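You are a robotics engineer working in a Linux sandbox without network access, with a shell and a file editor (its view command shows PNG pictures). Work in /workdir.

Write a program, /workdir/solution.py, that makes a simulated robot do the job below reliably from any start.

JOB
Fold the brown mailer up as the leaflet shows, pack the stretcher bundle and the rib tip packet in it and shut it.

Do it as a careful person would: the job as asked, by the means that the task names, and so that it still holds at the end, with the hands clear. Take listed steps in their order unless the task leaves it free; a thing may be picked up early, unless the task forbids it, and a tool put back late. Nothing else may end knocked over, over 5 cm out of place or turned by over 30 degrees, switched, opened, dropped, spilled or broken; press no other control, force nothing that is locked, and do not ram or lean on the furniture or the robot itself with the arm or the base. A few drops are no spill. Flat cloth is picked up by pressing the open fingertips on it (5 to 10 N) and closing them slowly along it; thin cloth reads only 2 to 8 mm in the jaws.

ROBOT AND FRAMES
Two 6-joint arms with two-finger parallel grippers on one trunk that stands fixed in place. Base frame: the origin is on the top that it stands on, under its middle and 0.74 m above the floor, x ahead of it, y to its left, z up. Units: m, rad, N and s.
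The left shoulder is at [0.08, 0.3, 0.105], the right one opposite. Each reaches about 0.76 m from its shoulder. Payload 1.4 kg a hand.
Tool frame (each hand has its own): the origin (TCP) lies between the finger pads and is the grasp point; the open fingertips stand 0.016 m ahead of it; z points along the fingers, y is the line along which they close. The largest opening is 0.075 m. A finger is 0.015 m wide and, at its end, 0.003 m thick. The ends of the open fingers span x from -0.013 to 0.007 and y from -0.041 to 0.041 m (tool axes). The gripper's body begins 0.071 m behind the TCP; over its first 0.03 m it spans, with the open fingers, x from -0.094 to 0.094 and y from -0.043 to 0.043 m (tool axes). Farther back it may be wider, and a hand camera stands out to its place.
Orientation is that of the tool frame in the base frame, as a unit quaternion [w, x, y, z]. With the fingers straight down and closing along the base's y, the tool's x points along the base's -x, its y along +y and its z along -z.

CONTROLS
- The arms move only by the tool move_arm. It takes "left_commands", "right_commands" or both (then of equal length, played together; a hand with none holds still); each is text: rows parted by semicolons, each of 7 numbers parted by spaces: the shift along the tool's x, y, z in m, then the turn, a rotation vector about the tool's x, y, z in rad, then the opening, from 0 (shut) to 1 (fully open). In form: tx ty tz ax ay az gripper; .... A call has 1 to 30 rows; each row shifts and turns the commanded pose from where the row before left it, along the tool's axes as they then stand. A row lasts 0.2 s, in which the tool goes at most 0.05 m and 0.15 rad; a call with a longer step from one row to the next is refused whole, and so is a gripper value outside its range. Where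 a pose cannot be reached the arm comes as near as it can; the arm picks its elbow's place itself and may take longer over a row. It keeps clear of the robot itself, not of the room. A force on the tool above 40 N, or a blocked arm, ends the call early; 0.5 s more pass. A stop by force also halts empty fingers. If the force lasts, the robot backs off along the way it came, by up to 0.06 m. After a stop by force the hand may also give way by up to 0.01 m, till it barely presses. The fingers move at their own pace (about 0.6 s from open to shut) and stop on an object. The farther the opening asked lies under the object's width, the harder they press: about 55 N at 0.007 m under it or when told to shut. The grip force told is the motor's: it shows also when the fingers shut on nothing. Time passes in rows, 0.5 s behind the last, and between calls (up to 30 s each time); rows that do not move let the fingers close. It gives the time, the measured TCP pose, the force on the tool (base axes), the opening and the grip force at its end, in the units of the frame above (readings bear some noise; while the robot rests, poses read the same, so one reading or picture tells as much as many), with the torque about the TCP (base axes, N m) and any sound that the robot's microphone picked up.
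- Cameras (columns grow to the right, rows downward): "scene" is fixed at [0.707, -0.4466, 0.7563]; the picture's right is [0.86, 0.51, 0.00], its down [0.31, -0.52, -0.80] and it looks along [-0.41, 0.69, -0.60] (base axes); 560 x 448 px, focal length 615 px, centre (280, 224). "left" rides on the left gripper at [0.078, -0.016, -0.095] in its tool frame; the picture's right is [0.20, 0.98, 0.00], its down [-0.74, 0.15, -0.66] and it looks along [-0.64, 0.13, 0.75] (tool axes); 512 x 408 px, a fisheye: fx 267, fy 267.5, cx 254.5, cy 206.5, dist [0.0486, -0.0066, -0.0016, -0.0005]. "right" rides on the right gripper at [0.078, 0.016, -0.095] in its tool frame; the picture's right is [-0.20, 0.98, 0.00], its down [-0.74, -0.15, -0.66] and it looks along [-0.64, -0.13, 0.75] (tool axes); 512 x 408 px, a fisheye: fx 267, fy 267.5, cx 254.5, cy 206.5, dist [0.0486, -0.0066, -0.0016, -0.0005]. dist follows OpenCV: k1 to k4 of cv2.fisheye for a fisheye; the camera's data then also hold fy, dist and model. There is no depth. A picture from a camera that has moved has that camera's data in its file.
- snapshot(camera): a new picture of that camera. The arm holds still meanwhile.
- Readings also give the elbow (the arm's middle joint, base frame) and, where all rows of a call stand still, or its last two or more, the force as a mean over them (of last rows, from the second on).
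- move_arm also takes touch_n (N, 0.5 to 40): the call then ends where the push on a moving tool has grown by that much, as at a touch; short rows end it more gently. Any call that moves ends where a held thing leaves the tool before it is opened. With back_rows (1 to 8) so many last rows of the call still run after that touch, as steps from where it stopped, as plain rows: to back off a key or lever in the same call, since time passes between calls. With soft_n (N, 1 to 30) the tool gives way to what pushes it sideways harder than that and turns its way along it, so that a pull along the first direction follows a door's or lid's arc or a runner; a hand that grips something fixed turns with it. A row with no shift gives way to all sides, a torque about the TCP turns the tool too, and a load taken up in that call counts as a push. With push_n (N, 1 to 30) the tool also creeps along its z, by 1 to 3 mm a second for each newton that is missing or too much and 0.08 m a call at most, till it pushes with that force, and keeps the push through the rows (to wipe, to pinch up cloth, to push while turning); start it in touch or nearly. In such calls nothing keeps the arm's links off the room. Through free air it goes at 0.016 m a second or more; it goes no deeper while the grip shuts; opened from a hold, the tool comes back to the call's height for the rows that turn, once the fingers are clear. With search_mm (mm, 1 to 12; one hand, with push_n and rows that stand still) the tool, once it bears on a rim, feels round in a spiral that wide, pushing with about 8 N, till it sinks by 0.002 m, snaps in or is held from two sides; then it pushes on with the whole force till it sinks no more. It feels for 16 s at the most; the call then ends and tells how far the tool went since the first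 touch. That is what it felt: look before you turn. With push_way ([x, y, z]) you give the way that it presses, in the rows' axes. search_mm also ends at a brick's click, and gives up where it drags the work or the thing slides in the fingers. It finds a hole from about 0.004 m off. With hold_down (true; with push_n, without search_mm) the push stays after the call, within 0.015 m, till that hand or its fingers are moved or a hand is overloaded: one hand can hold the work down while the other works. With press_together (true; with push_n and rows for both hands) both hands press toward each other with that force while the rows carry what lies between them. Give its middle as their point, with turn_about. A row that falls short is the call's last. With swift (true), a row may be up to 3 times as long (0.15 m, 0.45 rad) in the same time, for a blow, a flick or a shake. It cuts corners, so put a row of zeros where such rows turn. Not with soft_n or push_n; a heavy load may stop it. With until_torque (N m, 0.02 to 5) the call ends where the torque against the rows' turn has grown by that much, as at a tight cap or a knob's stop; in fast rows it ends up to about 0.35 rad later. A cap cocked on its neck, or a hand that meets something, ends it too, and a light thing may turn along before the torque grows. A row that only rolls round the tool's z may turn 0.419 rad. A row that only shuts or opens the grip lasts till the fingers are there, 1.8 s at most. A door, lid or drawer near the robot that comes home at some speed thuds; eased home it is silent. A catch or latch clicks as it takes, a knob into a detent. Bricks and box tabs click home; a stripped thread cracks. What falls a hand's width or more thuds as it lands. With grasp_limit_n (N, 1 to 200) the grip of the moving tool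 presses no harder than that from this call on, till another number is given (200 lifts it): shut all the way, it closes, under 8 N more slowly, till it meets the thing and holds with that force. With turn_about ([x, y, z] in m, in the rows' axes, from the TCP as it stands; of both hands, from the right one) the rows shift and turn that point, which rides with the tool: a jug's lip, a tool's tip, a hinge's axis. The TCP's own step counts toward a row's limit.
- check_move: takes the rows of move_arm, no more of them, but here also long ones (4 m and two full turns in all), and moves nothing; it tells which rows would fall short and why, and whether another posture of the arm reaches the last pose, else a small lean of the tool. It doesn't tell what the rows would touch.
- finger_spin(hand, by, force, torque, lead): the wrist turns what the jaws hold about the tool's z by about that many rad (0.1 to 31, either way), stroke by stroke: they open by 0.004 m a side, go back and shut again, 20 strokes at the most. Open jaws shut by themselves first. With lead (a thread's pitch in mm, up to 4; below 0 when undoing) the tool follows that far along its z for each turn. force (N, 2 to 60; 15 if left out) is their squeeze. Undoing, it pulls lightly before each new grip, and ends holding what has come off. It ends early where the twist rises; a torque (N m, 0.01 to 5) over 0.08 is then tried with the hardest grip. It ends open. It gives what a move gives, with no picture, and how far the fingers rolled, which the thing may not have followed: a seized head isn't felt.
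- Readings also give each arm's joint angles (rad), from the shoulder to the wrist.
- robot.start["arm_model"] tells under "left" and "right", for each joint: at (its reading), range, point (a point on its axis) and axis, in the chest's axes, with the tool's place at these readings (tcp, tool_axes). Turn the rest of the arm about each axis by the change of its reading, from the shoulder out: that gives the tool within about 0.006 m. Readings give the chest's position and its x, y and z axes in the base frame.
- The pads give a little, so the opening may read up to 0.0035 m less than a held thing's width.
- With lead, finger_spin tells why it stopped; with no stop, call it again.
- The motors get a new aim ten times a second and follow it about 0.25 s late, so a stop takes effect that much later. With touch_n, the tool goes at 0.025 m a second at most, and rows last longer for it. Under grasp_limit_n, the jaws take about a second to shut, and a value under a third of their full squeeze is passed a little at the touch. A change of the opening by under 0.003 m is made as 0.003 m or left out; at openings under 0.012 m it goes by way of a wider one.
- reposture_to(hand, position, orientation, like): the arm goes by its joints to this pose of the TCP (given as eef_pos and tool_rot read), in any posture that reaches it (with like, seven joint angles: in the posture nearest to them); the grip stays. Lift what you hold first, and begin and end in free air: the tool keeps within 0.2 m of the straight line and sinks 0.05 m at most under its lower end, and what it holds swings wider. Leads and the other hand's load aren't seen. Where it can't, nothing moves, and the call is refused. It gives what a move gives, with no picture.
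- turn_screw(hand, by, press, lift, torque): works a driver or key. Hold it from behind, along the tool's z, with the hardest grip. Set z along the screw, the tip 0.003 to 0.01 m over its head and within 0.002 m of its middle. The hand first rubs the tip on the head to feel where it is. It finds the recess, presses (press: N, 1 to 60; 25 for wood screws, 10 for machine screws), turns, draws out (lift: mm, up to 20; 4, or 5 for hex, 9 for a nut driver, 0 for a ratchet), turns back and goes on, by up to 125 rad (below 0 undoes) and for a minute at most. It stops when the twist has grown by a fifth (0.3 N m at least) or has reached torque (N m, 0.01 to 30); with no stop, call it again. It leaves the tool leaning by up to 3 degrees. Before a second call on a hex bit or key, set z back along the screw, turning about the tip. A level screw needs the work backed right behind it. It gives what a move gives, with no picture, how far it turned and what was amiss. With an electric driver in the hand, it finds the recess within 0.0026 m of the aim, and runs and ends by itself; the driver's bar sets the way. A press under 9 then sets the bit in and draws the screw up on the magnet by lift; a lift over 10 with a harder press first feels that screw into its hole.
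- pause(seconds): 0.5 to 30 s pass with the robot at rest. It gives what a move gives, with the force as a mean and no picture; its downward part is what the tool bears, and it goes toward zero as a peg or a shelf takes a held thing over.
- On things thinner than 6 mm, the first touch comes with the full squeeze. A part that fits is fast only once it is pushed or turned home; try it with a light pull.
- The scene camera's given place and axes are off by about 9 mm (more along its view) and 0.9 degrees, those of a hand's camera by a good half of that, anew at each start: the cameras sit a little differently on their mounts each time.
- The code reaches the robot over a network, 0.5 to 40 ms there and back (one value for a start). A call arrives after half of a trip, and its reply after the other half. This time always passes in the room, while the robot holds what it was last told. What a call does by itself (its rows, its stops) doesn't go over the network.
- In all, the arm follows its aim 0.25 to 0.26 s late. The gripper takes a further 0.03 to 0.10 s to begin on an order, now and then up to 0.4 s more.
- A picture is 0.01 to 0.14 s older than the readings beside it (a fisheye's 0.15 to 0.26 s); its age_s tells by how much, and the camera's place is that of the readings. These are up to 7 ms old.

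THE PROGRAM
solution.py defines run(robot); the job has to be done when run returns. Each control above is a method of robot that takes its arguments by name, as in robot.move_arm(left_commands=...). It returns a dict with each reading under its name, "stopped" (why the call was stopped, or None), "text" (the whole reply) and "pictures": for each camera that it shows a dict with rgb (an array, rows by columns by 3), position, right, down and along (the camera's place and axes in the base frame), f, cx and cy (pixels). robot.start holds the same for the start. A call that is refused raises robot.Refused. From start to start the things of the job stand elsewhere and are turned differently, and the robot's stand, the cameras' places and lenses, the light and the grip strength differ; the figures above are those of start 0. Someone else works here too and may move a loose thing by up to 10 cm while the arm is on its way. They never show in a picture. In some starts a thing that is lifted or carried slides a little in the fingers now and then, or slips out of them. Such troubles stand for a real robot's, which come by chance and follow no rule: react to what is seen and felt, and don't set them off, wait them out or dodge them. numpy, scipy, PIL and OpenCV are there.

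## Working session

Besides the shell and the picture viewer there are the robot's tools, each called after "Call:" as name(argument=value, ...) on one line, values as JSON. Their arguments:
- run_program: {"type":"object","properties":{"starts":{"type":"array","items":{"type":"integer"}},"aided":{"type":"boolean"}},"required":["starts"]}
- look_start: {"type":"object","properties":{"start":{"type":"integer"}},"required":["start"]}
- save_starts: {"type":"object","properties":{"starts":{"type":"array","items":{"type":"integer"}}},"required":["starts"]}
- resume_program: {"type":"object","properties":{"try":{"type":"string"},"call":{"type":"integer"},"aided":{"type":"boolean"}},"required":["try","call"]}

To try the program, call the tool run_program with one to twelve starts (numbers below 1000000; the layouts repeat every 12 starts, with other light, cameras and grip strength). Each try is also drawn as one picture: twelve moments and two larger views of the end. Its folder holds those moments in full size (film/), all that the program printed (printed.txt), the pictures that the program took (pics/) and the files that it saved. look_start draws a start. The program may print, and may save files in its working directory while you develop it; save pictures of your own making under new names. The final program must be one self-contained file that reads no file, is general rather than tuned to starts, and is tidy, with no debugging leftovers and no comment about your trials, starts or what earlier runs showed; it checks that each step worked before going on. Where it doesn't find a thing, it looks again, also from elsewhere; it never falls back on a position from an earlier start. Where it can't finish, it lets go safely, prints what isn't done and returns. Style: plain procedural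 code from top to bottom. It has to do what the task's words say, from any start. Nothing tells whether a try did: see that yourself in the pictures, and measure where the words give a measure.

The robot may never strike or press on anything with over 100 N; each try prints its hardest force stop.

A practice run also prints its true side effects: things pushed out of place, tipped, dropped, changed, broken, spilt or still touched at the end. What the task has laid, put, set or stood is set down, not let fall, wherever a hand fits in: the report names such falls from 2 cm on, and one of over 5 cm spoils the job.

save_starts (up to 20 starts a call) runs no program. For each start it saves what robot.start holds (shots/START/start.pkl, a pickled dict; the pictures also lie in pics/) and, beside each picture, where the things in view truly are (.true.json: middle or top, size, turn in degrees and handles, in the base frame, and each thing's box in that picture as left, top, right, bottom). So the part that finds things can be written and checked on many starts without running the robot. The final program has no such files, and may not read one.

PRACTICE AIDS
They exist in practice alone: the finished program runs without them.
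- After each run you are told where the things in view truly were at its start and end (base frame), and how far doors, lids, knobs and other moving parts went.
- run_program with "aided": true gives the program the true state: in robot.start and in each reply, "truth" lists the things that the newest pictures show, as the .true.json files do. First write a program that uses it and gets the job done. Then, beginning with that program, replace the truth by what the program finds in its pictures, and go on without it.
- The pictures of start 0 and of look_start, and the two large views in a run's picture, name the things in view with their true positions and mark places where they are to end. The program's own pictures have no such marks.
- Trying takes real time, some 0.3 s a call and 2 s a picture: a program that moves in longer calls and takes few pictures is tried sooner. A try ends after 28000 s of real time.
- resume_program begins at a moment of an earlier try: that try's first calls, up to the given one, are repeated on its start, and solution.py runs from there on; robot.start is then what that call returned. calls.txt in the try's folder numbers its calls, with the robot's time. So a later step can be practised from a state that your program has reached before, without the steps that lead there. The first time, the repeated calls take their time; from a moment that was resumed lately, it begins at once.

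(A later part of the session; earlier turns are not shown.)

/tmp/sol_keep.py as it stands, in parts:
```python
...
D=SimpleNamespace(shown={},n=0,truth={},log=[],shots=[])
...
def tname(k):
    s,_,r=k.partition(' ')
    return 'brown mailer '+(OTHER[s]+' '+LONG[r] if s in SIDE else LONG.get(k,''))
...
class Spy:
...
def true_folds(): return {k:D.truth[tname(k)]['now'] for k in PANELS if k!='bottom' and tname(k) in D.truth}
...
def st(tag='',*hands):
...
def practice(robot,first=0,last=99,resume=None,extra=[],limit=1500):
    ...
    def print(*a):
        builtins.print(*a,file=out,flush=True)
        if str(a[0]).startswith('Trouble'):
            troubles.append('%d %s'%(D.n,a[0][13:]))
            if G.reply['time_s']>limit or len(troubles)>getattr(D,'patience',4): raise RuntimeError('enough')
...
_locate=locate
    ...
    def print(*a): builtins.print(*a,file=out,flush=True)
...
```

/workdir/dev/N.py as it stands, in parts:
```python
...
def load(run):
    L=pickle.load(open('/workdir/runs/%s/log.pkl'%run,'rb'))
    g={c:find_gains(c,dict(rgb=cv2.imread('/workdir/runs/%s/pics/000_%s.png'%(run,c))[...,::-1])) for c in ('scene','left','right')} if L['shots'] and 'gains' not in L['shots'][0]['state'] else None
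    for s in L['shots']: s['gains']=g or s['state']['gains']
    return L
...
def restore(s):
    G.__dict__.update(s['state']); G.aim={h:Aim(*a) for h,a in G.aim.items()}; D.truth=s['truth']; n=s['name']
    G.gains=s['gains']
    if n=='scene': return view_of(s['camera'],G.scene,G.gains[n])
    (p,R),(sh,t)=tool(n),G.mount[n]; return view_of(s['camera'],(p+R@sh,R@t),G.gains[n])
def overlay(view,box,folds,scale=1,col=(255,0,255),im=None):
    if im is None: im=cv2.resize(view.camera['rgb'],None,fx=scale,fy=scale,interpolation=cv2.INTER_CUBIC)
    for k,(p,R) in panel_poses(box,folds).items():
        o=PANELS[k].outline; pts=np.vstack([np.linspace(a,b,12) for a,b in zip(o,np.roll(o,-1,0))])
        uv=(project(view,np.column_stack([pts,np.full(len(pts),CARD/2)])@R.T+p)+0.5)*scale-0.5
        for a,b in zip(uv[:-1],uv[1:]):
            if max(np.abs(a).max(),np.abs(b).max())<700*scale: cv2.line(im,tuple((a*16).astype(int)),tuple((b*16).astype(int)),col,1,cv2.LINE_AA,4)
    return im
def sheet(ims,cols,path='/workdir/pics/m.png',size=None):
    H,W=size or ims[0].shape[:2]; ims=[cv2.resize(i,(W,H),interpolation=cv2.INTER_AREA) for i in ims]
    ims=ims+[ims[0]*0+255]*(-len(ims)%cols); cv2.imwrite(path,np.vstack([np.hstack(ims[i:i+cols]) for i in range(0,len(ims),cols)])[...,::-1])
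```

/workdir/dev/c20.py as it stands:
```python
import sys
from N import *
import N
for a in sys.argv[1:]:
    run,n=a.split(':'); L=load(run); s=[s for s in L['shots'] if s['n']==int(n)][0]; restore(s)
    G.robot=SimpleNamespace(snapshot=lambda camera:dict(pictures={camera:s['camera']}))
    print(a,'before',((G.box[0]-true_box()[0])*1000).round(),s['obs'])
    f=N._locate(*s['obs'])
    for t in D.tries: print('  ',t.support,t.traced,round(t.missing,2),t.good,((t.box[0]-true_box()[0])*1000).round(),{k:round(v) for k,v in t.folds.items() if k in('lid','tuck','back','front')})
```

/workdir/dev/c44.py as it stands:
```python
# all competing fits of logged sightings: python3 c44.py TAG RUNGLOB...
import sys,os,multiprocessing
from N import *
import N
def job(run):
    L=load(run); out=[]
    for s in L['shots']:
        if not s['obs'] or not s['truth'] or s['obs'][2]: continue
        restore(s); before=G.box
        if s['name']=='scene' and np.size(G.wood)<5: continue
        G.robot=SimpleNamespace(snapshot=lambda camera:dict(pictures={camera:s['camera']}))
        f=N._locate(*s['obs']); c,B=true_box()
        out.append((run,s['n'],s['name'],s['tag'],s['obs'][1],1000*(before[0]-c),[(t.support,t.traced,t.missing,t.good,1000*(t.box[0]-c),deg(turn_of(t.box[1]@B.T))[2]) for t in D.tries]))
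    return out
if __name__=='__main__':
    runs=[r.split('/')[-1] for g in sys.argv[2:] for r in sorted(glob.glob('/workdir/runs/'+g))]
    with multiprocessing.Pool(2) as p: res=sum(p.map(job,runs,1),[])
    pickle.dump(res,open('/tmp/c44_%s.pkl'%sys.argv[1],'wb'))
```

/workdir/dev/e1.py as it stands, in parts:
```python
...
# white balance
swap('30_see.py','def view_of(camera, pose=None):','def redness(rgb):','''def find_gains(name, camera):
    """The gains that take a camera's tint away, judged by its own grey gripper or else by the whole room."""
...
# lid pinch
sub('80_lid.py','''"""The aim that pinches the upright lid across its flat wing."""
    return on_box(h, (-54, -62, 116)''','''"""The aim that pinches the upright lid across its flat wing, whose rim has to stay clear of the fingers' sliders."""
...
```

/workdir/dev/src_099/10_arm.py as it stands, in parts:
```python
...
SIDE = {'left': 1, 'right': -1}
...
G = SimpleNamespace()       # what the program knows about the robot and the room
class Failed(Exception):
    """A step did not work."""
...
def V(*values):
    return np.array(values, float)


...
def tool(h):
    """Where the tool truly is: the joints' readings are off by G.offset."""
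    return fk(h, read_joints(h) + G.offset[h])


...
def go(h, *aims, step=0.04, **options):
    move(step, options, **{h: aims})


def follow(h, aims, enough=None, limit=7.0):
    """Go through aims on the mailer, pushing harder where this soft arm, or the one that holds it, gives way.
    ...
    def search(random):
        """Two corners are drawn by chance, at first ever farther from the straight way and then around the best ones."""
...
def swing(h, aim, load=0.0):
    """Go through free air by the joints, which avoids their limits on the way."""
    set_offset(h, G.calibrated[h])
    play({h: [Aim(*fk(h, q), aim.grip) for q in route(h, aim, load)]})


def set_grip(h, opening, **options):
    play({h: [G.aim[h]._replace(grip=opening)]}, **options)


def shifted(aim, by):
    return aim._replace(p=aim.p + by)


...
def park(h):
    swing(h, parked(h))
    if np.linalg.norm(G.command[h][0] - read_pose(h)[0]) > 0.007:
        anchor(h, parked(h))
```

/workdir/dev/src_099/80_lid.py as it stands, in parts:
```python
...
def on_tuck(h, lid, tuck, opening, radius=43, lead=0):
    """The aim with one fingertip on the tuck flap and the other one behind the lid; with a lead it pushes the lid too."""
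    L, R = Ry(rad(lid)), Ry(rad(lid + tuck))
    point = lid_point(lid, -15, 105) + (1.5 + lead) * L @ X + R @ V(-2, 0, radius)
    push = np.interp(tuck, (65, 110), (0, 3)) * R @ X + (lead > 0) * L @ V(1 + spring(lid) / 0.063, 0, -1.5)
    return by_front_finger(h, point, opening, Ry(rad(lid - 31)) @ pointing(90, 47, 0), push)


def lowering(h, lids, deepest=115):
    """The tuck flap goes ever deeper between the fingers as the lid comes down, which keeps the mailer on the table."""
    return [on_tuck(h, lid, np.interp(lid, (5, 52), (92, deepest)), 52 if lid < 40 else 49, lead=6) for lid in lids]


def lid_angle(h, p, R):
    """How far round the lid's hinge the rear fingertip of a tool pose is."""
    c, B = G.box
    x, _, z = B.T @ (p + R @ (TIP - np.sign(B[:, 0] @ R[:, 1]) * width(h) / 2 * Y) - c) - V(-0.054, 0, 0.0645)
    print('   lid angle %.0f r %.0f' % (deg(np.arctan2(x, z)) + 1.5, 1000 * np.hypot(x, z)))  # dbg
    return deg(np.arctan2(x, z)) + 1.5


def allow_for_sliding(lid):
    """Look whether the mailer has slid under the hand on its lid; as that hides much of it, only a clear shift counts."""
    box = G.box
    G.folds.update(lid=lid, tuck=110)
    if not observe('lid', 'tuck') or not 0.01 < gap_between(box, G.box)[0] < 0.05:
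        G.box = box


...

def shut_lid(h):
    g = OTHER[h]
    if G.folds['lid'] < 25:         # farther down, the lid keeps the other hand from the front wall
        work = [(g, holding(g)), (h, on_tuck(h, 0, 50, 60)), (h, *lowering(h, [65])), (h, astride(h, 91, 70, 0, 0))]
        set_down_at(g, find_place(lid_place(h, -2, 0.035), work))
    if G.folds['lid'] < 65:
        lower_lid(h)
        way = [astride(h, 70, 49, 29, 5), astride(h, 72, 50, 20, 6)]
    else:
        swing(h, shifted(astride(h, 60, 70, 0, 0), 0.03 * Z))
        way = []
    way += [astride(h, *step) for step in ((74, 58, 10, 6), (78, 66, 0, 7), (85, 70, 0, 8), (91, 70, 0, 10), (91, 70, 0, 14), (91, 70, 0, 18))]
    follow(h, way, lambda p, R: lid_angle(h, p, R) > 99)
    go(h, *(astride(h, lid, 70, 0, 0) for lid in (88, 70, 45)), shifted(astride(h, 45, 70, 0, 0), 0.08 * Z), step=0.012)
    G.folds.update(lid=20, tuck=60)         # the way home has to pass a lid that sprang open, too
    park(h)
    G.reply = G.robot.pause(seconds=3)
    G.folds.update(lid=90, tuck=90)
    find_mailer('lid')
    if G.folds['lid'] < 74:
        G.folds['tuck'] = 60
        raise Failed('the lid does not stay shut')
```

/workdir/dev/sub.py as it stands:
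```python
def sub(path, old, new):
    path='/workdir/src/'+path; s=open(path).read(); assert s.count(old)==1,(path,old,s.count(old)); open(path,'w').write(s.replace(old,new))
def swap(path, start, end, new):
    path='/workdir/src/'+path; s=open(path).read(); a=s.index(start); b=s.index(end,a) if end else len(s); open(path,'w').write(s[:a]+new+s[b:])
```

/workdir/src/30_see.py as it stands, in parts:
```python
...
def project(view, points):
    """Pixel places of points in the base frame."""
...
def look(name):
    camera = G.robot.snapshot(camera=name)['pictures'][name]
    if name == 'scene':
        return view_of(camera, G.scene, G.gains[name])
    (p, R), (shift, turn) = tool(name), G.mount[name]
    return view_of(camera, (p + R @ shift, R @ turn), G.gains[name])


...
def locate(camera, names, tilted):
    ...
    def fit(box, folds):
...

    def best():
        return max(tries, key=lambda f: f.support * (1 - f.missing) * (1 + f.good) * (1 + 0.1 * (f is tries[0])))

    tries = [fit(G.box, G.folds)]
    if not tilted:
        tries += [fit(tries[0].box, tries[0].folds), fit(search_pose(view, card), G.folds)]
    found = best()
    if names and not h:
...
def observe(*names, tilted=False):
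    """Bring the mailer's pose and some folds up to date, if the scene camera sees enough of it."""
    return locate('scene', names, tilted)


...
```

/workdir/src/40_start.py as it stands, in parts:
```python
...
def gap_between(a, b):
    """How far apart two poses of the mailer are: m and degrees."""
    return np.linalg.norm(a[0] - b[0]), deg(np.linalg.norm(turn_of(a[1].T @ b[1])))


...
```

```bash
cd /workdir/dev && pkill -f c44.py; sed -e "s/restore(s); before=G.box/restore(s); before=G.box\n        if s['name']=='scene' or np.linalg.norm((before[0]-true_box()[0])[:2])<0.012: continue/" -e "s/L=load(run); out=\[\]/out=[]\n    try: L=load(run)\n    except Exception: return []/" c44.py > c48.py; time python3 c48.py c '08[5-9]_*' '09*' '10*' 2>/dev/null; python3 - <<'E'
import pickle,numpy as np
R=pickle.load(open('/tmp/c44_c.pkl','rb'))
def pick(T,k0,k1=1):
    return max(range(len(T)),key=lambda i:T[i][0]*(1-T[i][2])*(1+T[i][3])*(k0 if i==0 else k1 if i==1 else 1))
print(len(R))
for r in R:
    a=[pick(r[6],*k) for k in ((1.1,1),(1.3,1.15),(1.5,1.25))]
    if len(set(a))>1: print(r[:4],r[5].round()[:2],[(t[0],round(float(t[2]),2),int(t[3]),t[4].round()[:2].astype(int).tolist()) for t in r[6]],a)
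E
```

```text
39
('087_start173', 350, 'right', 'the lid') [17. -2.] [(169, 0.11, 1, [8, -1]), (186, 0.09, 1, [3, 0]), (77, 0.07, 1, [47, 126])] [1, 0, 0]
('095_start97', 294, 'left', 'the second good') [15.  5.] [(49, 0.11, 1, [13, 2]), (54, 0.11, 1, [11, 0]), (42, 0.03, 1, [-18, 4])] [1, 0, 0]
('095_start97', 371, 'left', 'the lid') [25.  4.] [(140, 0.05, 1, [14, 1]), (159, 0.03, 1, [9, -3]), (159, 0.03, 1, [-4, -8])] [2, 1, 0]
('100_start221', 342, 'left', 'the tuck flap') [-13. -40.] [(165, 0.11, 1, [-8, -15]), (202, 0.11, 1, [-6, -10]), (218, 0.11, 1, [-2, -1])] [2, 1, 1]
('100_start221', 422, 'left', 'the left wing') [-23. -46.] [(132, 0.03, 1, [-20, -44]), (151, 0.02, 1, [-19, -45]), (68, 0.1, 0, [3, 19])] [1, 1, 0]
('101_start229', 341, 'left', 'the tuck flap') [-4. 14.] [(107, 0.02, 1, [-4, 9]), (113, 0.01, 1, [-5, 6]), (123, 0.01, 1, [2, -6])] [2, 0, 0]
('101_start234', 206, 'left', 'the left ears') [-12.   1.] [(70, 0.01, 1, [-8, 2]), (82, 0.01, 1, [-8, 3]), (83, 0.01, 1, [0, 3])] [2, 1, 0]
('101_start238', 388, 'left', 'the lid') [  20. -348.] [(19, 0.49, 0, [22, -347]), (17, 0.42, 0, [26, -348]), (18, 0.21, 0, [-77, -438])] [2, 2, 0]
real	0m46.147s
user	1m18.474s
sys	0m4.534s
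```

```bash
cd /workdir/dev && cat > c49.py <<'E'
import glob,re
for f in sorted(glob.glob('/workdir/runs/0[89][0-9]_start*/log.txt')+glob.glob('/workdir/runs/1*_start*/log.txt')):
    t=open(f).read()
    if ' arc ' not in t: continue
    t=t[t.index(' arc '):]; lid=0; out=[]
    for l in t.split('\n'):
        m=re.search(r'[| ]l=(\d+)',l)
        if m: lid=int(m[1])
        if re.match(r' +\d+ S ',l):
            m=re.search(r' l([+-]\d+)',l); mv=re.search(r'moved (\d+)',l)
            out.append('%d%s/mv%s'%(lid,m[1] if m else '',mv[1]) if mv else '%d NF'%lid)
        if 'Trouble' in l: out.append('T')
    print(f.split('/')[-2][:3]+'_'+f.split('/')[-2][9:],' '.join(out[:-1] if out and out[-1]!='T' else out),end=' | ')
E
python3 c49.py
```

```text
080_59  | 081_108  | 081_111 91-9/mv15 T 91-10/mv0 | 081_112 87/mv30 T 52/mv0 T T | 081_113  | 081_126  | 081_50  | 081_57  | 083_156  | 083_157  | 083_158  | 083_159  | 083_160  | 083_161  | 083_162  | 083_164  | 083_165  | 083_167  | 085_162 42-3/mv2 | 087_168 46+6/mv4 T 70/mv12 | 087_170 47-5/mv4 | 087_171 46-4/mv5 | 087_172 42/mv6 | 087_173 41/mv14 | 087_174 47/mv4 | 087_175 50-5/mv5 | 087_176 44+4/mv6 | 087_177 48/mv5 | 087_178 50-60/mv150 | 087_179 44+5/mv6 | 088_169 48+3/mv2 | 088_178 48/mv3 | 088_60 45/mv6 | 088_64 42+4/mv8 | 088_65 49/mv2 T 57/mv6 76/mv1 | 088_69 46/mv4 | 088_70 48/mv2 T T | 088_73 40/mv10 | 088_82 37/mv7 | 088_85 43/mv6 | 088_94 44/mv5 | 091_100 44/mv6 | 091_101 48+4/mv8 | 091_105 42/mv5 | 091_106 49+4/mv4 68/mv15 | 091_118 48-7/mv3 | 091_61 46-14/mv30 | 091_65 49/mv2 | 091_82 49-5/mv1 | 091_85 44/mv6 | 095_120 47+7/mv3 | 095_121 35/mv9 | 095_122 48/mv6 | 095_126 47-4/mv2 | 095_127 47/mv0 | 095_130 48+5/mv5 | 095_131 49-4/mv4 68-7/mv20 | 095_133 48+6/mv3 | 095_142 49/mv3 | 095_65 50/mv2 | 095_70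 44/mv5 | 095_97 58+7/mv2 86+21/mv5 T 52+20/mv1 86/mv51 T 53/mv0 T T | 097_97 70-20/mv28 86/mv33 T 53/mv0 72-30/mv24 85/mv19 T 54/mv0 74-5/mv25 87/mv15 T 54/mv1 74-5/mv11 86+5/mv3 T | 098_97  | 100_216 49/mv3 68-6/mv11 | 100_217 47/mv4 69/mv12 | 100_218 46/mv2 | 100_219 46/mv5 | 100_220 47/mv6 | 100_222 49/mv2 | 100_223 39/mv7 | 100_224 45/mv5 | 100_225 42/mv6 | 100_226 48/mv3 | 100_227 48-3/mv6 | 101_221 49/mv1 | 101_228 46+4/mv6 | 101_229 47/mv2 | 101_230 44/mv6 | 101_231 45+4/mv7 | 101_232 45-4/mv5 | 101_233 45/mv6 | 101_234 46/mv3 | 101_235 49-4/mv6 | 101_236 45-4/mv5 | 101_237 43+3/mv2 | 101_238 10+7/mv29 32/mv29 31+3/mv32 31/mv25 T | 
```

```bash
cd /workdir/dev && cat > c50.py <<'E'
import glob,re,numpy as np
R=[]
for f in sorted(glob.glob('/workdir/runs/08[78]_start*/log.txt')+glob.glob('/workdir/runs/09[15]_start*/log.txt')+glob.glob('/workdir/runs/1*_start*/log.txt')):
    t=open(f).read()
    if ' arc ' not in t: continue
    t=t[t.index(' arc '):]; out=[]
    for l in t.split('\n')[1:]:
        if ' follow ' not in l: break
        out.append([int(x) for x in re.search(r'err \[(.*?)\]',l)[1].split()])
    if len(out)==7: R.append((f.split('/')[-2],np.array(out)))
for n,a in sorted(R,key=lambda r:r[1][:,0].min())[:8]: print(n,a[:,0],np.linalg.norm(a,axis=1).round())
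print(np.percentile([np.linalg.norm(a,axis=1).max() for n,a in R],[50,90,95,99]),len(R))
E
python3 c50.py; cat x1.py; sed -n '/^def on_box/,/^def [a-z_]*(/p;/^def pointing/,/^$/p;/^def things_in_the_way/,/^$/p' ../src/20_box.py ../src/5*.py ../src/6*.py
```

```text
101_start238 [  3   2  -2  -6 -11  -8  -5] [ 4.  4.  3.  6. 11. 10.  5.]
101_start231 [ 4  2  3  1 -2 -3 -8] [5. 4. 4. 2. 5. 6. 9.]
101_start235 [ 2  1  2  2  2  1 -6] [3. 2. 2. 2. 2. 1. 6.]
101_start237 [ 2  0  0  0  0  1 -6] [5. 1. 1. 1. 1. 1. 6.]
100_start223 [ 7  1 -1 -2 -4 -4 -5] [7. 2. 2. 2. 5. 4. 5.]
087_start173 [ 3  0 -1  0 -1  0 -4] [5. 2. 2. 2. 2. 1. 4.]
088_start178 [ 2  1  1  2  1  2 -4] [3. 1. 1. 2. 1. 2. 4.]
095_start97 [-4 -2  0  0  1  1  1] [5. 4. 3. 3. 3. 3. 4.]
[3.74165739 6.164414   6.32455532 9.83643647] 65
def run(robot): practice(robot,first=13,resume='083_start*/s*')
D.patience=1
def things_in_the_way():
    """Balls that cover the mailer, the board and the goods that still lie on it."""
    found = [G.board, mailer_balls()] if G.box else [G.board]
    return np.vstack(found + [good_balls(name) for name in G.goods])

def on_box(h, point, R, grip=None, force=ZERO, torque=ZERO, tip=ZERO, box=None):
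    """The aim that puts the tool's point `tip` at a point (mm) of the mailer's frame, written for the right hand."""
    p, B = G.box if box is None else box
    M = np.diag([1.0, -SIDE[h], 1.0])
    point, R = for_hand(h, np.asarray(point, float) / 1000 - R @ tip, R)
    return Aim(p + B @ point, B @ R, grip, B @ M @ force, -SIDE[h] * B @ M @ torque)


# ---------------------------------------------------------------- the front and back walls

def spring(angle):
def pointing(heading, elevation, roll):
    """Tool axes with the fingers pointing down at `elevation` toward a heading, their broad side `roll` right of up."""
    z = V(cosd(elevation) * cosd(heading), cosd(elevation) * sind(heading), -sind(elevation))
    right = V(sind(heading), -cosd(heading), 0)
    return frame(z, np.cross(cosd(roll) * np.cross(right, z) + sind(roll) * right, z))
```

```bash
cd /workdir/dev && python3 - <<'E'
from sub import *
sub('30_see.py','''    def best():
        return max(tries, key=lambda f: f.support * (1 - f.missing) * (1 + f.good) * (1 + 0.1 * (f is tries[0])))

    tries = [fit(G.box, G.folds)]
''','''    def best():
        return max(tries, key=lambda f: f.support * (1 - f.missing) * (1 + f.good) * (1 + favour * (f is tries[0])))

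    tries = [fit(G.box, G.folds)]
    # From close by, little of the outline shows, and later fits may drift along it.
    favour = 0.5 if h and gap_between(G.box, tries[0].box)[0] < 0.006 else 0.1
''')
swap('80_lid.py','def allow_for_sliding','def shut_lid','''def check_lid(lid):
    """Look how far the lid has come and whether the mailer has slid; as the hand hides much, only a clear shift counts."""
    box = G.box
    G.folds.update(lid=lid, tuck=110)
    if not observe('lid', 'tuck') or gap_between(box, G.box)[0] > 0.05:
        G.box, G.folds['lid'] = box, lid
    if gap_between(box, G.box)[0] < 0.01:
        G.box = box
    return G.folds['lid'] > 28


def lower_lid(h):
    """Take lid and tuck flap between the fingertips, bend the flap in and bring its end down behind the front wall."""
    def is_in(p, R):
        return lid_angle(h, p, R) > 67

    swing(h, shifted(on_tuck(h, G.folds['lid'], 50, 60, 47), 0.03 * Z))
    sight(h, 'tuck')
    lids = np.linspace(G.folds['lid'], np.clip(G.folds['lid'], 4, 34), 4)
    go(h, *(on_tuck(h, *step) for step in zip(lids, (50, 65, 80, 92), (60, 60, 60, 56), (47, 47, 46, 44))), step=0.008)
    st('arc', h)
    follow(h, lowering(h, np.arange(lids[-1] + 4, 45, 6)), lambda p, R: np.linalg.norm(p - G.aim[h].p) > 0.0085)
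    following = check_lid(42)
    for deepest in (115, 123, 130):
        if following:
            if follow(h, lowering(h, (46, 52, 58, 62, 65, 65), deepest), is_in):
                return
            following = check_lid(62)
            if is_in(*tool(h)):
                return
    lid = max(G.folds['lid'], 0)
    way = [on_tuck(h, share * lid, tuck, 70, 47) for share, tuck in ((1, 100), (0.75, 75), (0.5, 50))]
    set_grip(h, 70 / 75)
    go(h, *way, shifted(way[-1], 0.03 * Z), step=0.01)
    G.folds.update(lid=lid / 2, tuck=60)
    park(h)
    raise Failed('the lid did not come down')


''')
E
cat > x1.py <<'E'
_sight=sight
def sight(h,*names,**k):
    _sight(h,*names,**k)
    if names==('tuck',) and not getattr(D,'once',0):
        D.once=1; G.box=(G.box[0]-0.008*G.box[1]@X,G.box[1])
def linger():
    G.reply=G.robot.pause(seconds=10); look('scene')
def run(robot): practice(robot,first=13,resume='101_start*/s*',extra=[linger])
D.patience=3
E
cd ..; dev/mk dev/x1.py; grep -n "^ *3[34][0-9] " runs/101_start238/calls.txt | sed -n 5,16p; python3 - <<'E'
import pickle
print(pickle.load(open('/workdir/runs/101_start238/s339.pkl','rb'))['reply']['time_s'])
E
```

```text
334:334 810.6 s move_arm
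335:335 813.9 s move_arm
336:336 815.5 s move_arm
337:337 818.0 s move_arm
338:338 821.3 s move_arm
339:339 821.3 s snapshot
340:340 825.6 s move_arm
341:341 825.7 s snapshot
342:342 828.0 s move_arm
343:343 829.3 s move_arm
344:344 836.7 s move_arm
345:345 836.7 s snapshot
821.3
```

Call:
resume_program(try="101_start238", call=338, aided=true)

```text
start 238: the program ran to its end; ended at 1050 s after 116 calls; force stops 0; side effects: spares box flap is still touched; picture: runs/102_start238/film.png
truly, at the start (base frame, m): brown mailer middle [0.238, -0.134, 0.002], turned 110.0 degrees; stretcher bundle middle [0.125, 0.153, 0.018], turned -172.0 degrees; brown mailer inside top [0.234, -0.135, 0.003], turned 110.0 degrees; rib tip packet middle [0.267, 0.168, 0.019], turned 99.0 degrees; brown mailer left front ear middle [0.359, -0.219, 0.002], turned to -0.0 degrees (shut 90.0, open 0.0); brown mailer left inner wall middle [0.307, -0.323, 0.002], turned to 0.0 degrees (shut 90.0, open 0.0); brown mailer left wall top middle [0.295, -0.291, 0.002], turned to 0.0 degrees (shut 90.0, open 0.0); brown mailer left outer wall middle [0.283, -0.258, 0.002], turned to -0.0 degrees (shut 90.0, open 0.0); brown mailer left back ear middle [0.201, -0.276, 0.002], turned to 0.0 degrees (shut 90.0, open 0.0); brown mailer front wall middle [0.318, -0.104, 0.002], turned to 0.0 degrees (shut 90.0, open 0.0); goods board middle [0.17, 0.158, 0.005], turned 96.0 degrees; brown mailer back wall middle [0.157, -0.163, 0.002], turned to -0.0 degrees (shut 90.0, open 0.0); brown mailer left lid wing middle [0.117, -0.298, 0.002], turned to 0.0 degrees (shut 90.0, open 0.0); brown mailer right front ear middle [0.275, 0.009, 0.002], turned to -0.0 degrees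 (shut 90.0, open 0.0); brown mailer right inner wall middle [0.169, 0.056, 0.002], turned to 0.0 degrees (shut 90.0, open 0.0); brown mailer lid middle [0.079, -0.192, 0.002], turned to -0.0 degrees (shut 90.0, open 0.0)
truly, at the end (base frame, m): brown mailer middle [0.323, 0.049, 0.006], turned 111.0 degrees; stretcher bundle middle [0.343, 0.052, 0.016], turned 112.0 degrees; brown mailer inside top [0.319, 0.047, 0.008], turned 111.0 degrees; rib tip packet middle [0.289, 0.063, 0.018], turned 111.0 degrees; brown mailer left wall top middle [0.358, -0.045, 0.064], turned to 94.3 degrees (shut 90.0, open 0.0); brown mailer left inner wall middle [0.356, -0.04, 0.033], turned to 85.0 degrees (shut 90.0, open 0.0); brown mailer left outer wall middle [0.359, -0.047, 0.033], turned to 89.6 degrees (shut 90.0, open 0.0); brown mailer front wall middle [0.374, 0.067, 0.037], turned to 89.5 degrees (shut 90.0, open 0.0); brown mailer left lid wing middle [0.339, -0.055, 0.11], turned to 69.4 degrees (shut 90.0, open 0.0); brown mailer back wall middle [0.272, 0.028, 0.038], turned to 89.1 degrees (shut 90.0, open 0.0); brown mailer lid middle [0.285, 0.029, 0.12], turned to 15.3 degrees (shut 90.0, open 0.0); brown mailer tuck flap middle [0.324, 0.042, 0.166], turned to 83.8 degrees (shut 90.0, open 0.0); square blue handle middle [0.115, 0.635, 0.037], turned 90.0 degrees; brown mailer right inner wall middle [0.29, 0.135, 0.043], turned to 96.2 degrees (shut 90.0, open 0.0); brown mailer right wall top middle [0.289, 0.137, 0.074], turned to 83.1 degrees (shut 90.0, open 0.0); brown mailer right outer wall middle [0.288, 0.142, 0.042], turned to 89.6 degrees (shut 90.0, open 0.0)
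truly, parts that move: brown mailer left front ear turns from 90 (shut) to 0 (open) degrees: -0 at the start, -23.8 to 172 on the way, 89.5 at the end; brown mailer left inner wall turns from 90 (shut) to 0 (open) degrees: 0 at the start, 0 to 109.8 on the way, 85 at the end; brown mailer left wall top turns from 90 (shut) to 0 (open) degrees: 0 at the start, -0.1 to 99.6 on the way, 94.3 at the end; brown mailer left outer wall turns from 90 (shut) to 0 (open) degrees: -0 at the start, -0.8 to 90.4 on the way, 89.6 at the end; brown mailer left back ear turns from 90 (shut) to 0 (open) degrees: 0 at the start, -5.1 to 172 on the way, 89.5 at the end; brown mailer front wall turns from 90 (shut) to 0 (open) degrees: 0 at the start, -3.6 to 146.6 on the way, 89.5 at the end; brown mailer back wall turns from 90 (shut) to 0 (open) degrees: -0 at the start, -0.8 to 143.5 on the way, 89.1 at the end; brown mailer left lid wing turns from 90 (shut) to 0 (open) degrees: 0 at the start, -0.7 to 172 on the way, 69.4 at the end
FAILED in the lid: RuntimeError('enough') 455 ['381 the lid: the lid did not come down.', '410 the lid: the lid did not come down.', '448 the lid: the lid did not come down.', '455 the lid: the right hand has no hold of the card.']
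```

```bash
cd /workdir && grep -v "lid angle" runs/102_start238/log.txt | cut -c1-190 | head -120
```

```text
resume 101_start238/s339
   place [0. 0. 0.] 0 0
   341 S 309/338 m0.11 moved 9 err [ 0 -1  0] -0.3 
   345 S 378/429 m0.13 moved 1 err [ 0 -1  0] -0.0 
   347 L 146/168 m0.00 moved 6 err [-2 -7  0] 0.4  dq [-0.2 -0.2 -0.1 -0.1  0.4  0.2]
348 arc box 279,-32,0 th 1 |fw=91 bw=91 l=6 lt=84 Lfe=90 Lbe=90? Low=90 Lwt=83 Liw=96? Llw=89 Rfe=90? Rbe=90 Row=90? Rwt=82 Riw=98 Rlw=88 | l tip [-27  13 162] err [ 0 -2  8] 1deg w55.8
349 follow [0. 0. 0.] box 279,-32,0 th 1 |l=8 lt=103 | l tip [-10  17 149] err [ 5  2 -2] 2deg w51.9
350 follow [-1.3  0.1  0.7] box 279,-32,0 th 1 |l=10 lt=111 | l tip [ -5  18 142] err [ 2  3 -3] 2deg w51.9
351 follow [-1.7 -0.1  1.1] box 279,-32,0 th 1 |lt=118 | l tip [ -1  17 134] err [-2  2 -2] 1deg w51.9
352 follow [-1.5 -0.2  1.4] box 278,-32,0 th 1 |l=12 lt=123 | l tip [  1  16 127] err [-5  1 -2] 1deg w52.3
353 follow [-0.6 -0.5  1.2] box 279,-32,0 th 1 |l=11 | l tip [  0  16 118] err [-11   1  -2] 2deg w52.3
   354 S 165/189 m0.20 moved 12 err [ 0 -1  0] -0.2 l+46 lt-14
  ! 355 stopped stopped in row 7 (left hand): the held thing left the tool; the commanded pose is now the measured one
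356 follow [0. 0. 0.] box 298,-28,0 th 0 |l=15 | l tip [ 6 17 96] err [-14   2  -4] 3deg w48.0
357 follow [1.8 0.3 0.6] box 298,-28,0 th 0 |l=21 | l tip [ 9 17 91] err [-11   2  -1] 2deg w48.4
358 follow [3.2 0.2 0.3] box 306,-28,0 th 1 |l=26 | l tip [19 17 87] err [-4  2  3] 1deg w48.4
359 follow [ 3.6 -0.7 -0.9] box 306,-28,0 th 1 |l=30 | l tip [21 16 83] err [-3  1  5] 1deg w48.8
360 follow [ 3.8 -1.5 -2.4] box 306,-28,0 th 1 |l=34 | l tip [23 17 80] err [-3  2  6] 1deg w48.8
361 follow [ 3.9 -2.5 -4.2] box 306,-28,0 th 1 | | l tip [23 16 79] err [-2  1  5] 1deg w48.8
   362 S 140/174 m0.07 moved 29 err [2 0 0] 0.9 l+3 lt-14
363 follow [0. 0. 0.] box 315,-22,0 th 2 |l=21 lt=126 | l tip [-3 19 90] err [-16   4  -8] 6deg w48.0
364 follow [2.1 0.4 1.7] box 323,-21,0 th 3 | | l tip [ 6 20 89] err [-9  5 -1] 2deg w48.0
365 follow [ 3.3 -0.6  1.4] box 328,-23,0 th 3 |l=27 | l tip [13 18 85] err [-4  3  2] 1deg w48.4
366 follow [ 3.9 -1.5  0.6] box 329,-23,0 th 3 |l=31 | l tip [15 18 82] err [-4  2  3] 1deg w48.4
367 follow [ 4.3 -2.5 -0.4] box 330,-24,0 th 4 |l=34 | l tip [17 16 79] err [-2  1  5] 1deg w48.4
368 follow [ 4.5 -3.2 -1.6] box 331,-25,0 th 4 | | l tip [18 15 79] err [-2  0  4] 1deg w48.8
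   369 S 133/152 m0.07 moved 24 err [1 1 0] -0.1 lt-16
370 follow [0. 0. 0.] box 337,-19,0 th 4 |l=20 | l tip [-5 18 90] err [-14   3  -8] 6deg w48.4
371 follow [1.8 0.7 1.7] box 343,-17,0 th 5 |l=22 | l tip [ 1 20 89] err [-9  4 -1] 2deg w48.4
372 follow [ 3.  -0.2  1.5] box 347,-18,0 th 6 |l=27 | l tip [ 7 18 84] err [-5  3  1] 1deg w48.4
373 follow [ 3.7 -1.1  1. ] box 349,-19,0 th 6 |l=31 | l tip [10 17 81] err [-3  2  3] 1deg w48.4
374 follow [ 4.1 -1.8  0.2] box 350,-20,0 th 6 |l=34 | l tip [12 16 79] err [-2  1  4] 1deg w48.4
375 follow [ 4.3 -2.4 -0.8] box 350,-20,0 th 6 | | l tip [12 16 78] err [-2  1  3] 1deg w48.4
   376 S 148/159 m0.07 moved 20 err [1 0 0] 0.2 lt-15
Trouble with the lid: the lid did not come down.
381 FAILED box 355,-12,0 th 11 |fw=90? bw=90? l=14? lt=58? Lfe=90? Lbe=90? Low=90 Lwt=83 Liw=96? Llw=88 Rfe=90? Rbe=90 Row=90 Rwt=82 Riw=98 Rlw=88 | l tip [-49 546 120] err [1 1 5] 2deg w69.
   384 S 443/495 m0.06 moved 8 err [0 0 0] -0.7 l+8
   place [0. 0. 0.] 0 0
   386 R 136/194 m0.02 moved 5 err [ 3 -2  0] 0.1  dq [-0.3 -0.  -0.1 -0.2  0.5  0.1]
387 before pinch box 344,-4,0 th 10 |lt=70 | r tip [ 57 -45  39] err [ 2 -2  7] 1deg w37.4
   390 S 299/358 m0.08 moved 18 err [0 0 0] -0.6 lt-11
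   394 S 432/509 m0.07 moved 11 err [0 0 0] -0.6 l+12 Rlw+10
   396 L 143/166 m0.01 moved 6 err [ 0 -6  0] -0.4 Rlw+10 dq [-0.1 -0.2 -0.1  0.1 -0.2  0.9]
397 arc box 277,-36,0 th -2 |lt=64 Rlw=76 | l tip [ -1  10 168] err [ 1 -4 25] 3deg w60.1
398 follow [0. 0. 0.] box 277,-36,0 th -2 |l=18 | l tip [  7  10 163] err [ 0 -4 33] 5deg w59.7
   399 S 176/204 m0.12 moved 3 err [ 0 -1  0] -0.1 l+25 lt+45 Rlw+10
400 follow [0. 0. 0.] box 277,-40,0 th -2 |l=22 lt=86 Rwt=92 Riw=88 | l tip [ 11   7 146] err [-8 -7 44] 8deg w57.3
401 follow [ 0.9 -2.4 -6.5] box 277,-40,0 th -2 |lt=91 Rwt=95 Riw=85 | l tip [ 12   7 137] err [-9 -7 44] 8deg w56.9
402 follow [ 0.7 -2.2 -6.6] box 277,-40,0 th -2 |lt=101 | l tip [  8   7 135] err [-15  -7  49] 10deg w56.9
403 follow [ 0.6 -2.  -6.7] box 277,-40,0 th -2 |lt=108 | l tip [  5   7 133] err [-18  -7  53] 13deg w56.9
404 follow [ 0.7 -1.8 -6.7] box 277,-40,0 th -2 |lt=113 | l tip [  3   7 132] err [-21  -7  55] 14deg w56.9
405 follow [ 0.7 -1.7 -6.7] box 277,-40,0 th -2 | | l tip [  3   7 131] err [-21  -7  55] 14deg w56.9
   406 S 122/142 m0.06 moved 2 err [ 0 -1  0] -0.5 lt-4 Rwt-12 Riw+12 Rlw+11
Trouble with the lid: the lid did not come down.
410 FAILED box 280,-27,0 th 7 |fw=91? bw=89? l=14? lt=58? Lfe=90? Lbe=90? Low=90 Lwt=83 Liw=96? Llw=88? Rfe=90? Rbe=90? Row=90 Rwt=95 Riw=85 Rlw=74 | l tip [-60 553 115] err [-1 -1  0] 1deg 
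   413 S 379/409 m0.04 moved 13 err [0 0 0] -0.1 lt+4 Rwt-12 Riw+12 Rlw+12
   place [0. 0. 0.] 0 0
   415 L 101/117 m0.00 moved 7 err [-1 -7  0] -0.6 Rwt-12 Riw+12 Rlw+12 dq [-0.2 -0.2 -0.1  0.   0.4  0.3]
416 arc box 280,-27,0 th 7 |l=22 lt=87 | l tip [-12  15 152] err [1 0 4] 1deg w56.2
417 follow [0. 0. 0.] box 280,-27,0 th 7 |lt=105 | l tip [  1  19 135] err [ 3  4 -4] 2deg w52.3
418 follow [-0.7 -0.3  0.7] box 280,-27,0 th 7 |lt=113 | l tip [  1  18 129] err [-3  3 -2] 1deg w52.3
419 follow [-0.1 -0.8  0.5] box 280,-27,0 th 7 |lt=121 | l tip [  2  16 122] err [-8  1 -2] 1deg w52.3
420 follow [ 1.1 -0.8  0.3] box 283,-28,0 th 7 |lt=125 | l tip [  5  14 115] err [-9 -1  0] 2deg w52.3
   421 S 167/180 m0.13 moved 7 err [ 1 -1  0] -0.6 l+20 lt-15 Rwt-12 Riw+12 Rlw+13
  ! 422 stopped stopped in row 2 (left hand): the held thing left the tool; the commanded pose is now the measured one
423 follow [0. 0. 0.] box 286,-28,0 th 6 |lt=129 | l tip [  2  16 101] err [-17   0   1] 3deg w47.6
424 follow [ 2.4  0.9 -0.1] box 303,-25,0 th 6 |lt=126 | l tip [15 18 91] err [-6  3 -1] 1deg w47.6
425 follow [ 3.1  0.7 -0.1] box 311,-24,0 th 8 | | l tip [22 17 88] err [-2  2  5] 1deg w48.0
426 follow [ 3.3 -0.2 -1.5] box 311,-24,0 th 8 pitch 1 roll 0 |lt=129 Rlw=73 | l tip [17 16 89] err [-7  1 11] 0deg w48.0
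427 follow [ 4.2 -1.4 -4.3] box 312,-25,2 th 9 pitch 2 roll -0 |lt=131 | l tip [16 16 89] err [-9  1 15] 1deg w48.4
428 follow [ 3.6 -2.  -5.7] box 313,-25,2 th 9 pitch 2 roll -0 | | l tip [14 16 89] err [-11   1  15] 2deg w48.4
   429 S NOT FOUND 29/35 m0.46 30/38 m0.41 30/55 m0.44 36/40 m0.38 30/44 m0.43
430 follow [0. 0. 0.] box 314,-24,2 th 9 |l=15 lt=123 | l tip [16 15 94] err [ 1  0 -4] 2deg w48.4
431 follow [-0.2  0.7  1.4] box 313,-23,0 th 10 |l=18 | l tip [17 17 92] err [2 2 1] 2deg w48.4
432 follow [-0.5 -0.5  0.4] box 313,-23,0 th 10 |l=23 lt=126 | l tip [16 17 88] err [-2  2  5] 1deg w48.0
433 follow [-0.3 -1.9 -1.4] box 313,-23,0 th 10 |lt=132 | l tip [ 9 17 88] err [-9  2 10] 2deg w48.0
434 follow [ 0.9 -3.3 -4.2] box 313,-23,0 th 10 |lt=136 | l tip [ 5 17 88] err [-14   2  14] 3deg w48.0
435 follow [ 2.  -3.5 -5.7] box 313,-23,0 th 10 |Rlw=71 | l tip [ 6 17 88] err [-13   2  13] 3deg w48.0
   436 S 83/108 m0.17 moved 35 err [ 0 -1  0] -0.6 l+24 lt-27 Rwt-12 Riw+12 Rlw+15
437 follow [0. 0. 0.] box 320,-15,0 th 12 |l=18 lt=124 | l tip [-6 19 90] err [-15   3  -8] 6deg w48.0
438 follow [1.9 1.  1.6] box 326,-12,0 th 13 |l=20 | l tip [ 2 21 88] err [-8  6 -2] 3deg w48.0
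439 follow [3.  0.1 1.4] box 334,-12,0 th 13 pitch 1 roll 0 | | l tip [12 18 88] err [-1  3  5] 2deg w48.0
440 follow [ 3.2 -1.8 -0.5] box 335,-12,2 th 13 pitch 2 roll 1 |l=22 lt=127 | l tip [10 17 89] err [-4  2 11] 2deg w48.0
441 follow [ 3.7 -3.7 -3.7] box 334,-12,2 th 13 pitch 3 roll 1 |lt=130 | l tip [ 7 17 89] err [-7  2 14] 1deg w48.4
442 follow [ 3.  -3.8 -5. ] box 335,-12,2 th 13 pitch 2 roll 1 | | l tip [ 5 16 89] err [-9  1 14] 2deg w48.4
   443 S 74/83 m0.11 moved 26 err [ 2 -1 -2] -0.4 l+56 lt-22 Rwt-13 Riw+13 Rlw+17
Trouble with the lid: the lid did not come down.
448 FAILED box 362,9,0 th 21 |fw=90? bw=91? l=13? lt=63? Lfe=90 Lbe=90? Low=90 Lwt=83 Liw=96 Llw=88 Rfe=90? Rbe=90? Row=90? Rwt=95? Riw=85? Rlw=69? | l tip [ 28 538 119] err [2 1 4] 1deg w70
   451 S 432/480 m0.07 moved 33 err [0 0 0] -0.9 l+11 Rwt-12 Riw+12 Rlw+17
   place [0. 0. 0.] 0 0
   453 R 90/148 m0.03 moved 5 err [ 1 -3  0] 0.4 Rwt-12 Riw+12 Rlw+17 dq [-0.3  0.1  0.  -0.1  0.5  1. ]
454 before pinch box 328,45,10 th 22 pitch 14 roll 6 |bw=88 lt=112 | r tip [ 71 -55  50] err [ 15 -12  18] 4deg w37.4
Trouble with the lid: the right hand has no hold of the card.
step[0]; attempt(*step); save('%d %s'%(k,step[0]))
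                   ~~~~~~~^^^^^^^
  File "solution.py", line 2077, in attempt
    print('Trouble with %s: %s.' % (what, trouble))
    ~~~~~^^^^^^^^^^^^^^^^^^^^^^^^^^^^^^^^^^^^^^^^^^
  File "solution.py", line 2149, in print
    if G.reply['time_s']>limit or len(troubles)>getattr(D,'patience',4): raise RuntimeError('enough')
                                                                         ^^^^^^^^^^^^^^^^^^^^^^^^^^^^
RuntimeError: enough

455 FAILED box 332,46,5 th 21 pitch -0 roll 3 |fw=90 bw=89 l=15 lt=84 Lfe=90 Lbe=90? Low=90 Lwt=83 Liw=96 Llw=88? Rfe=90? Rbe=90? Row=90 Rwt=94 Riw=85 Rlw=69 | l tip [ 78 512 118] err [1 1 3
```

```bash
cd /workdir/dev && python3 c20.py 102_start238:384 102_start238:413 102_start238:451; python3 - <<'E'
from N import *
import N
ims=[]
L=load('102_start238')
for n in (384,394,396,451):
    s=[s for s in L['shots'] if s['n']==n][0]; restore(s)
    G.robot=SimpleNamespace(snapshot=lambda camera:dict(pictures={camera:s['camera']}))
    print(n,'prior',round(G.folds['lid']),round(G.folds['tuck']),s['obs'],{k:(v,D.truth[tname(k)]['n']) for k,v in true_folds().items() if k in ('lid','tuck','back')})
    f=N._locate(*s['obs']); h=s['name']
    print('   ',{k:round(v) for k,v in f.folds.items() if k in ('lid','tuck','back')})
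    if h in SIDE: G.offset[h]=G.offset[h]+f.offset; ims.append(overlay(look(h),G.box,f.folds,1.5))
    else:
        im=overlay(look(h),G.box,f.folds,4); u,v=(4*project(look(h),G.box[0]+V(0,0,.08))).astype(int); ims.append(im[max(0,v-306):v+306,max(0,u-384):u+384])
sheet(ims,2,size=(612,768))
E
```

```text
102_start238:384 before [-4. -8. -0.] ('scene', ('lid', 'tuck'), False)
   444 494 0.06 True [-0. -0.  0.] {'front': 88, 'back': 85, 'lid': 21, 'tuck': 57}
   444 497 0.06 True [-0. -0.  0.] {'front': 89, 'back': 85, 'lid': 22, 'tuck': 56}
   443 495 0.06 True [-0. -0.  0.] {'front': 88, 'back': 85, 'lid': 21, 'tuck': 57}
   443 494 0.06 True [-0. -0.  0.] {'front': 89, 'back': 84, 'lid': 22, 'tuck': 55}
   443 495 0.06 True [-0. -0.  0.] {'front': 89, 'back': 85, 'lid': 22, 'tuck': 57}
102_start238:413 before [ -2. -12.  -0.] ('scene', ('lid', 'tuck'), False)
   381 409 0.04 True [-0.  0. -0.] {'front': 89, 'back': 89, 'lid': 14, 'tuck': 61}
   379 410 0.04 True [-0.  0. -0.] {'front': 89, 'back': 90, 'lid': 14, 'tuck': 62}
   379 408 0.04 True [-0.  0. -0.] {'front': 89, 'back': 89, 'lid': 14, 'tuck': 61}
   377 410 0.04 True [-0.  0. -0.] {'front': 90, 'back': 90, 'lid': 14, 'tuck': 62}
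   379 409 0.04 True [-0.  0. -0.] {'front': 89, 'back': 90, 'lid': 14, 'tuck': 62}
102_start238:451 before [-25. -22.  -0.] ('scene', ('lid', 'tuck'), False)
   378 421 0.07 True [-0.  0.  0.] {'front': 89, 'back': 85, 'lid': 25, 'tuck': 61}
   427 482 0.07 True [-0.  0.  0.] {'front': 89, 'back': 86, 'lid': 24, 'tuck': 63}
   426 483 0.07 True [-0.  0.  0.] {'front': 89, 'back': 85, 'lid': 24, 'tuck': 62}
   426 480 0.07 True [-0.  0.  0.] {'front': 89, 'back': 86, 'lid': 24, 'tuck': 63}
   429 482 0.07 True [-0.  0.  0.] {'front': 89, 'back': 86, 'lid': 24, 'tuck': 63}
384 prior 18 60 ('scene', ('lid', 'tuck'), False) {'back': (89.5, 379), 'lid': (13.6, 379), 'tuck': (58.0, 379)}
    {'back': 85, 'lid': 22, 'tuck': 57}
394 prior 22 57 ('scene', (), False) {'back': (89.1, 392), 'lid': (9.7, 392), 'tuck': (50.9, 392)}
    {'back': 86, 'lid': 20, 'tuck': 58}
396 prior 22 57 ('left', ('tuck',), False) {'back': (89.2, 396), 'lid': (13.3, 396), 'tuck': (58.1, 396)}
    {'back': 85, 'lid': 18, 'tuck': 57}
451 prior 39 60 ('scene', ('lid', 'tuck'), False) {'back': (90.6, 446), 'lid': (12.8, 446), 'tuck': (62.7, 446)}
    {'back': 86, 'lid': 24, 'tuck': 63}
```

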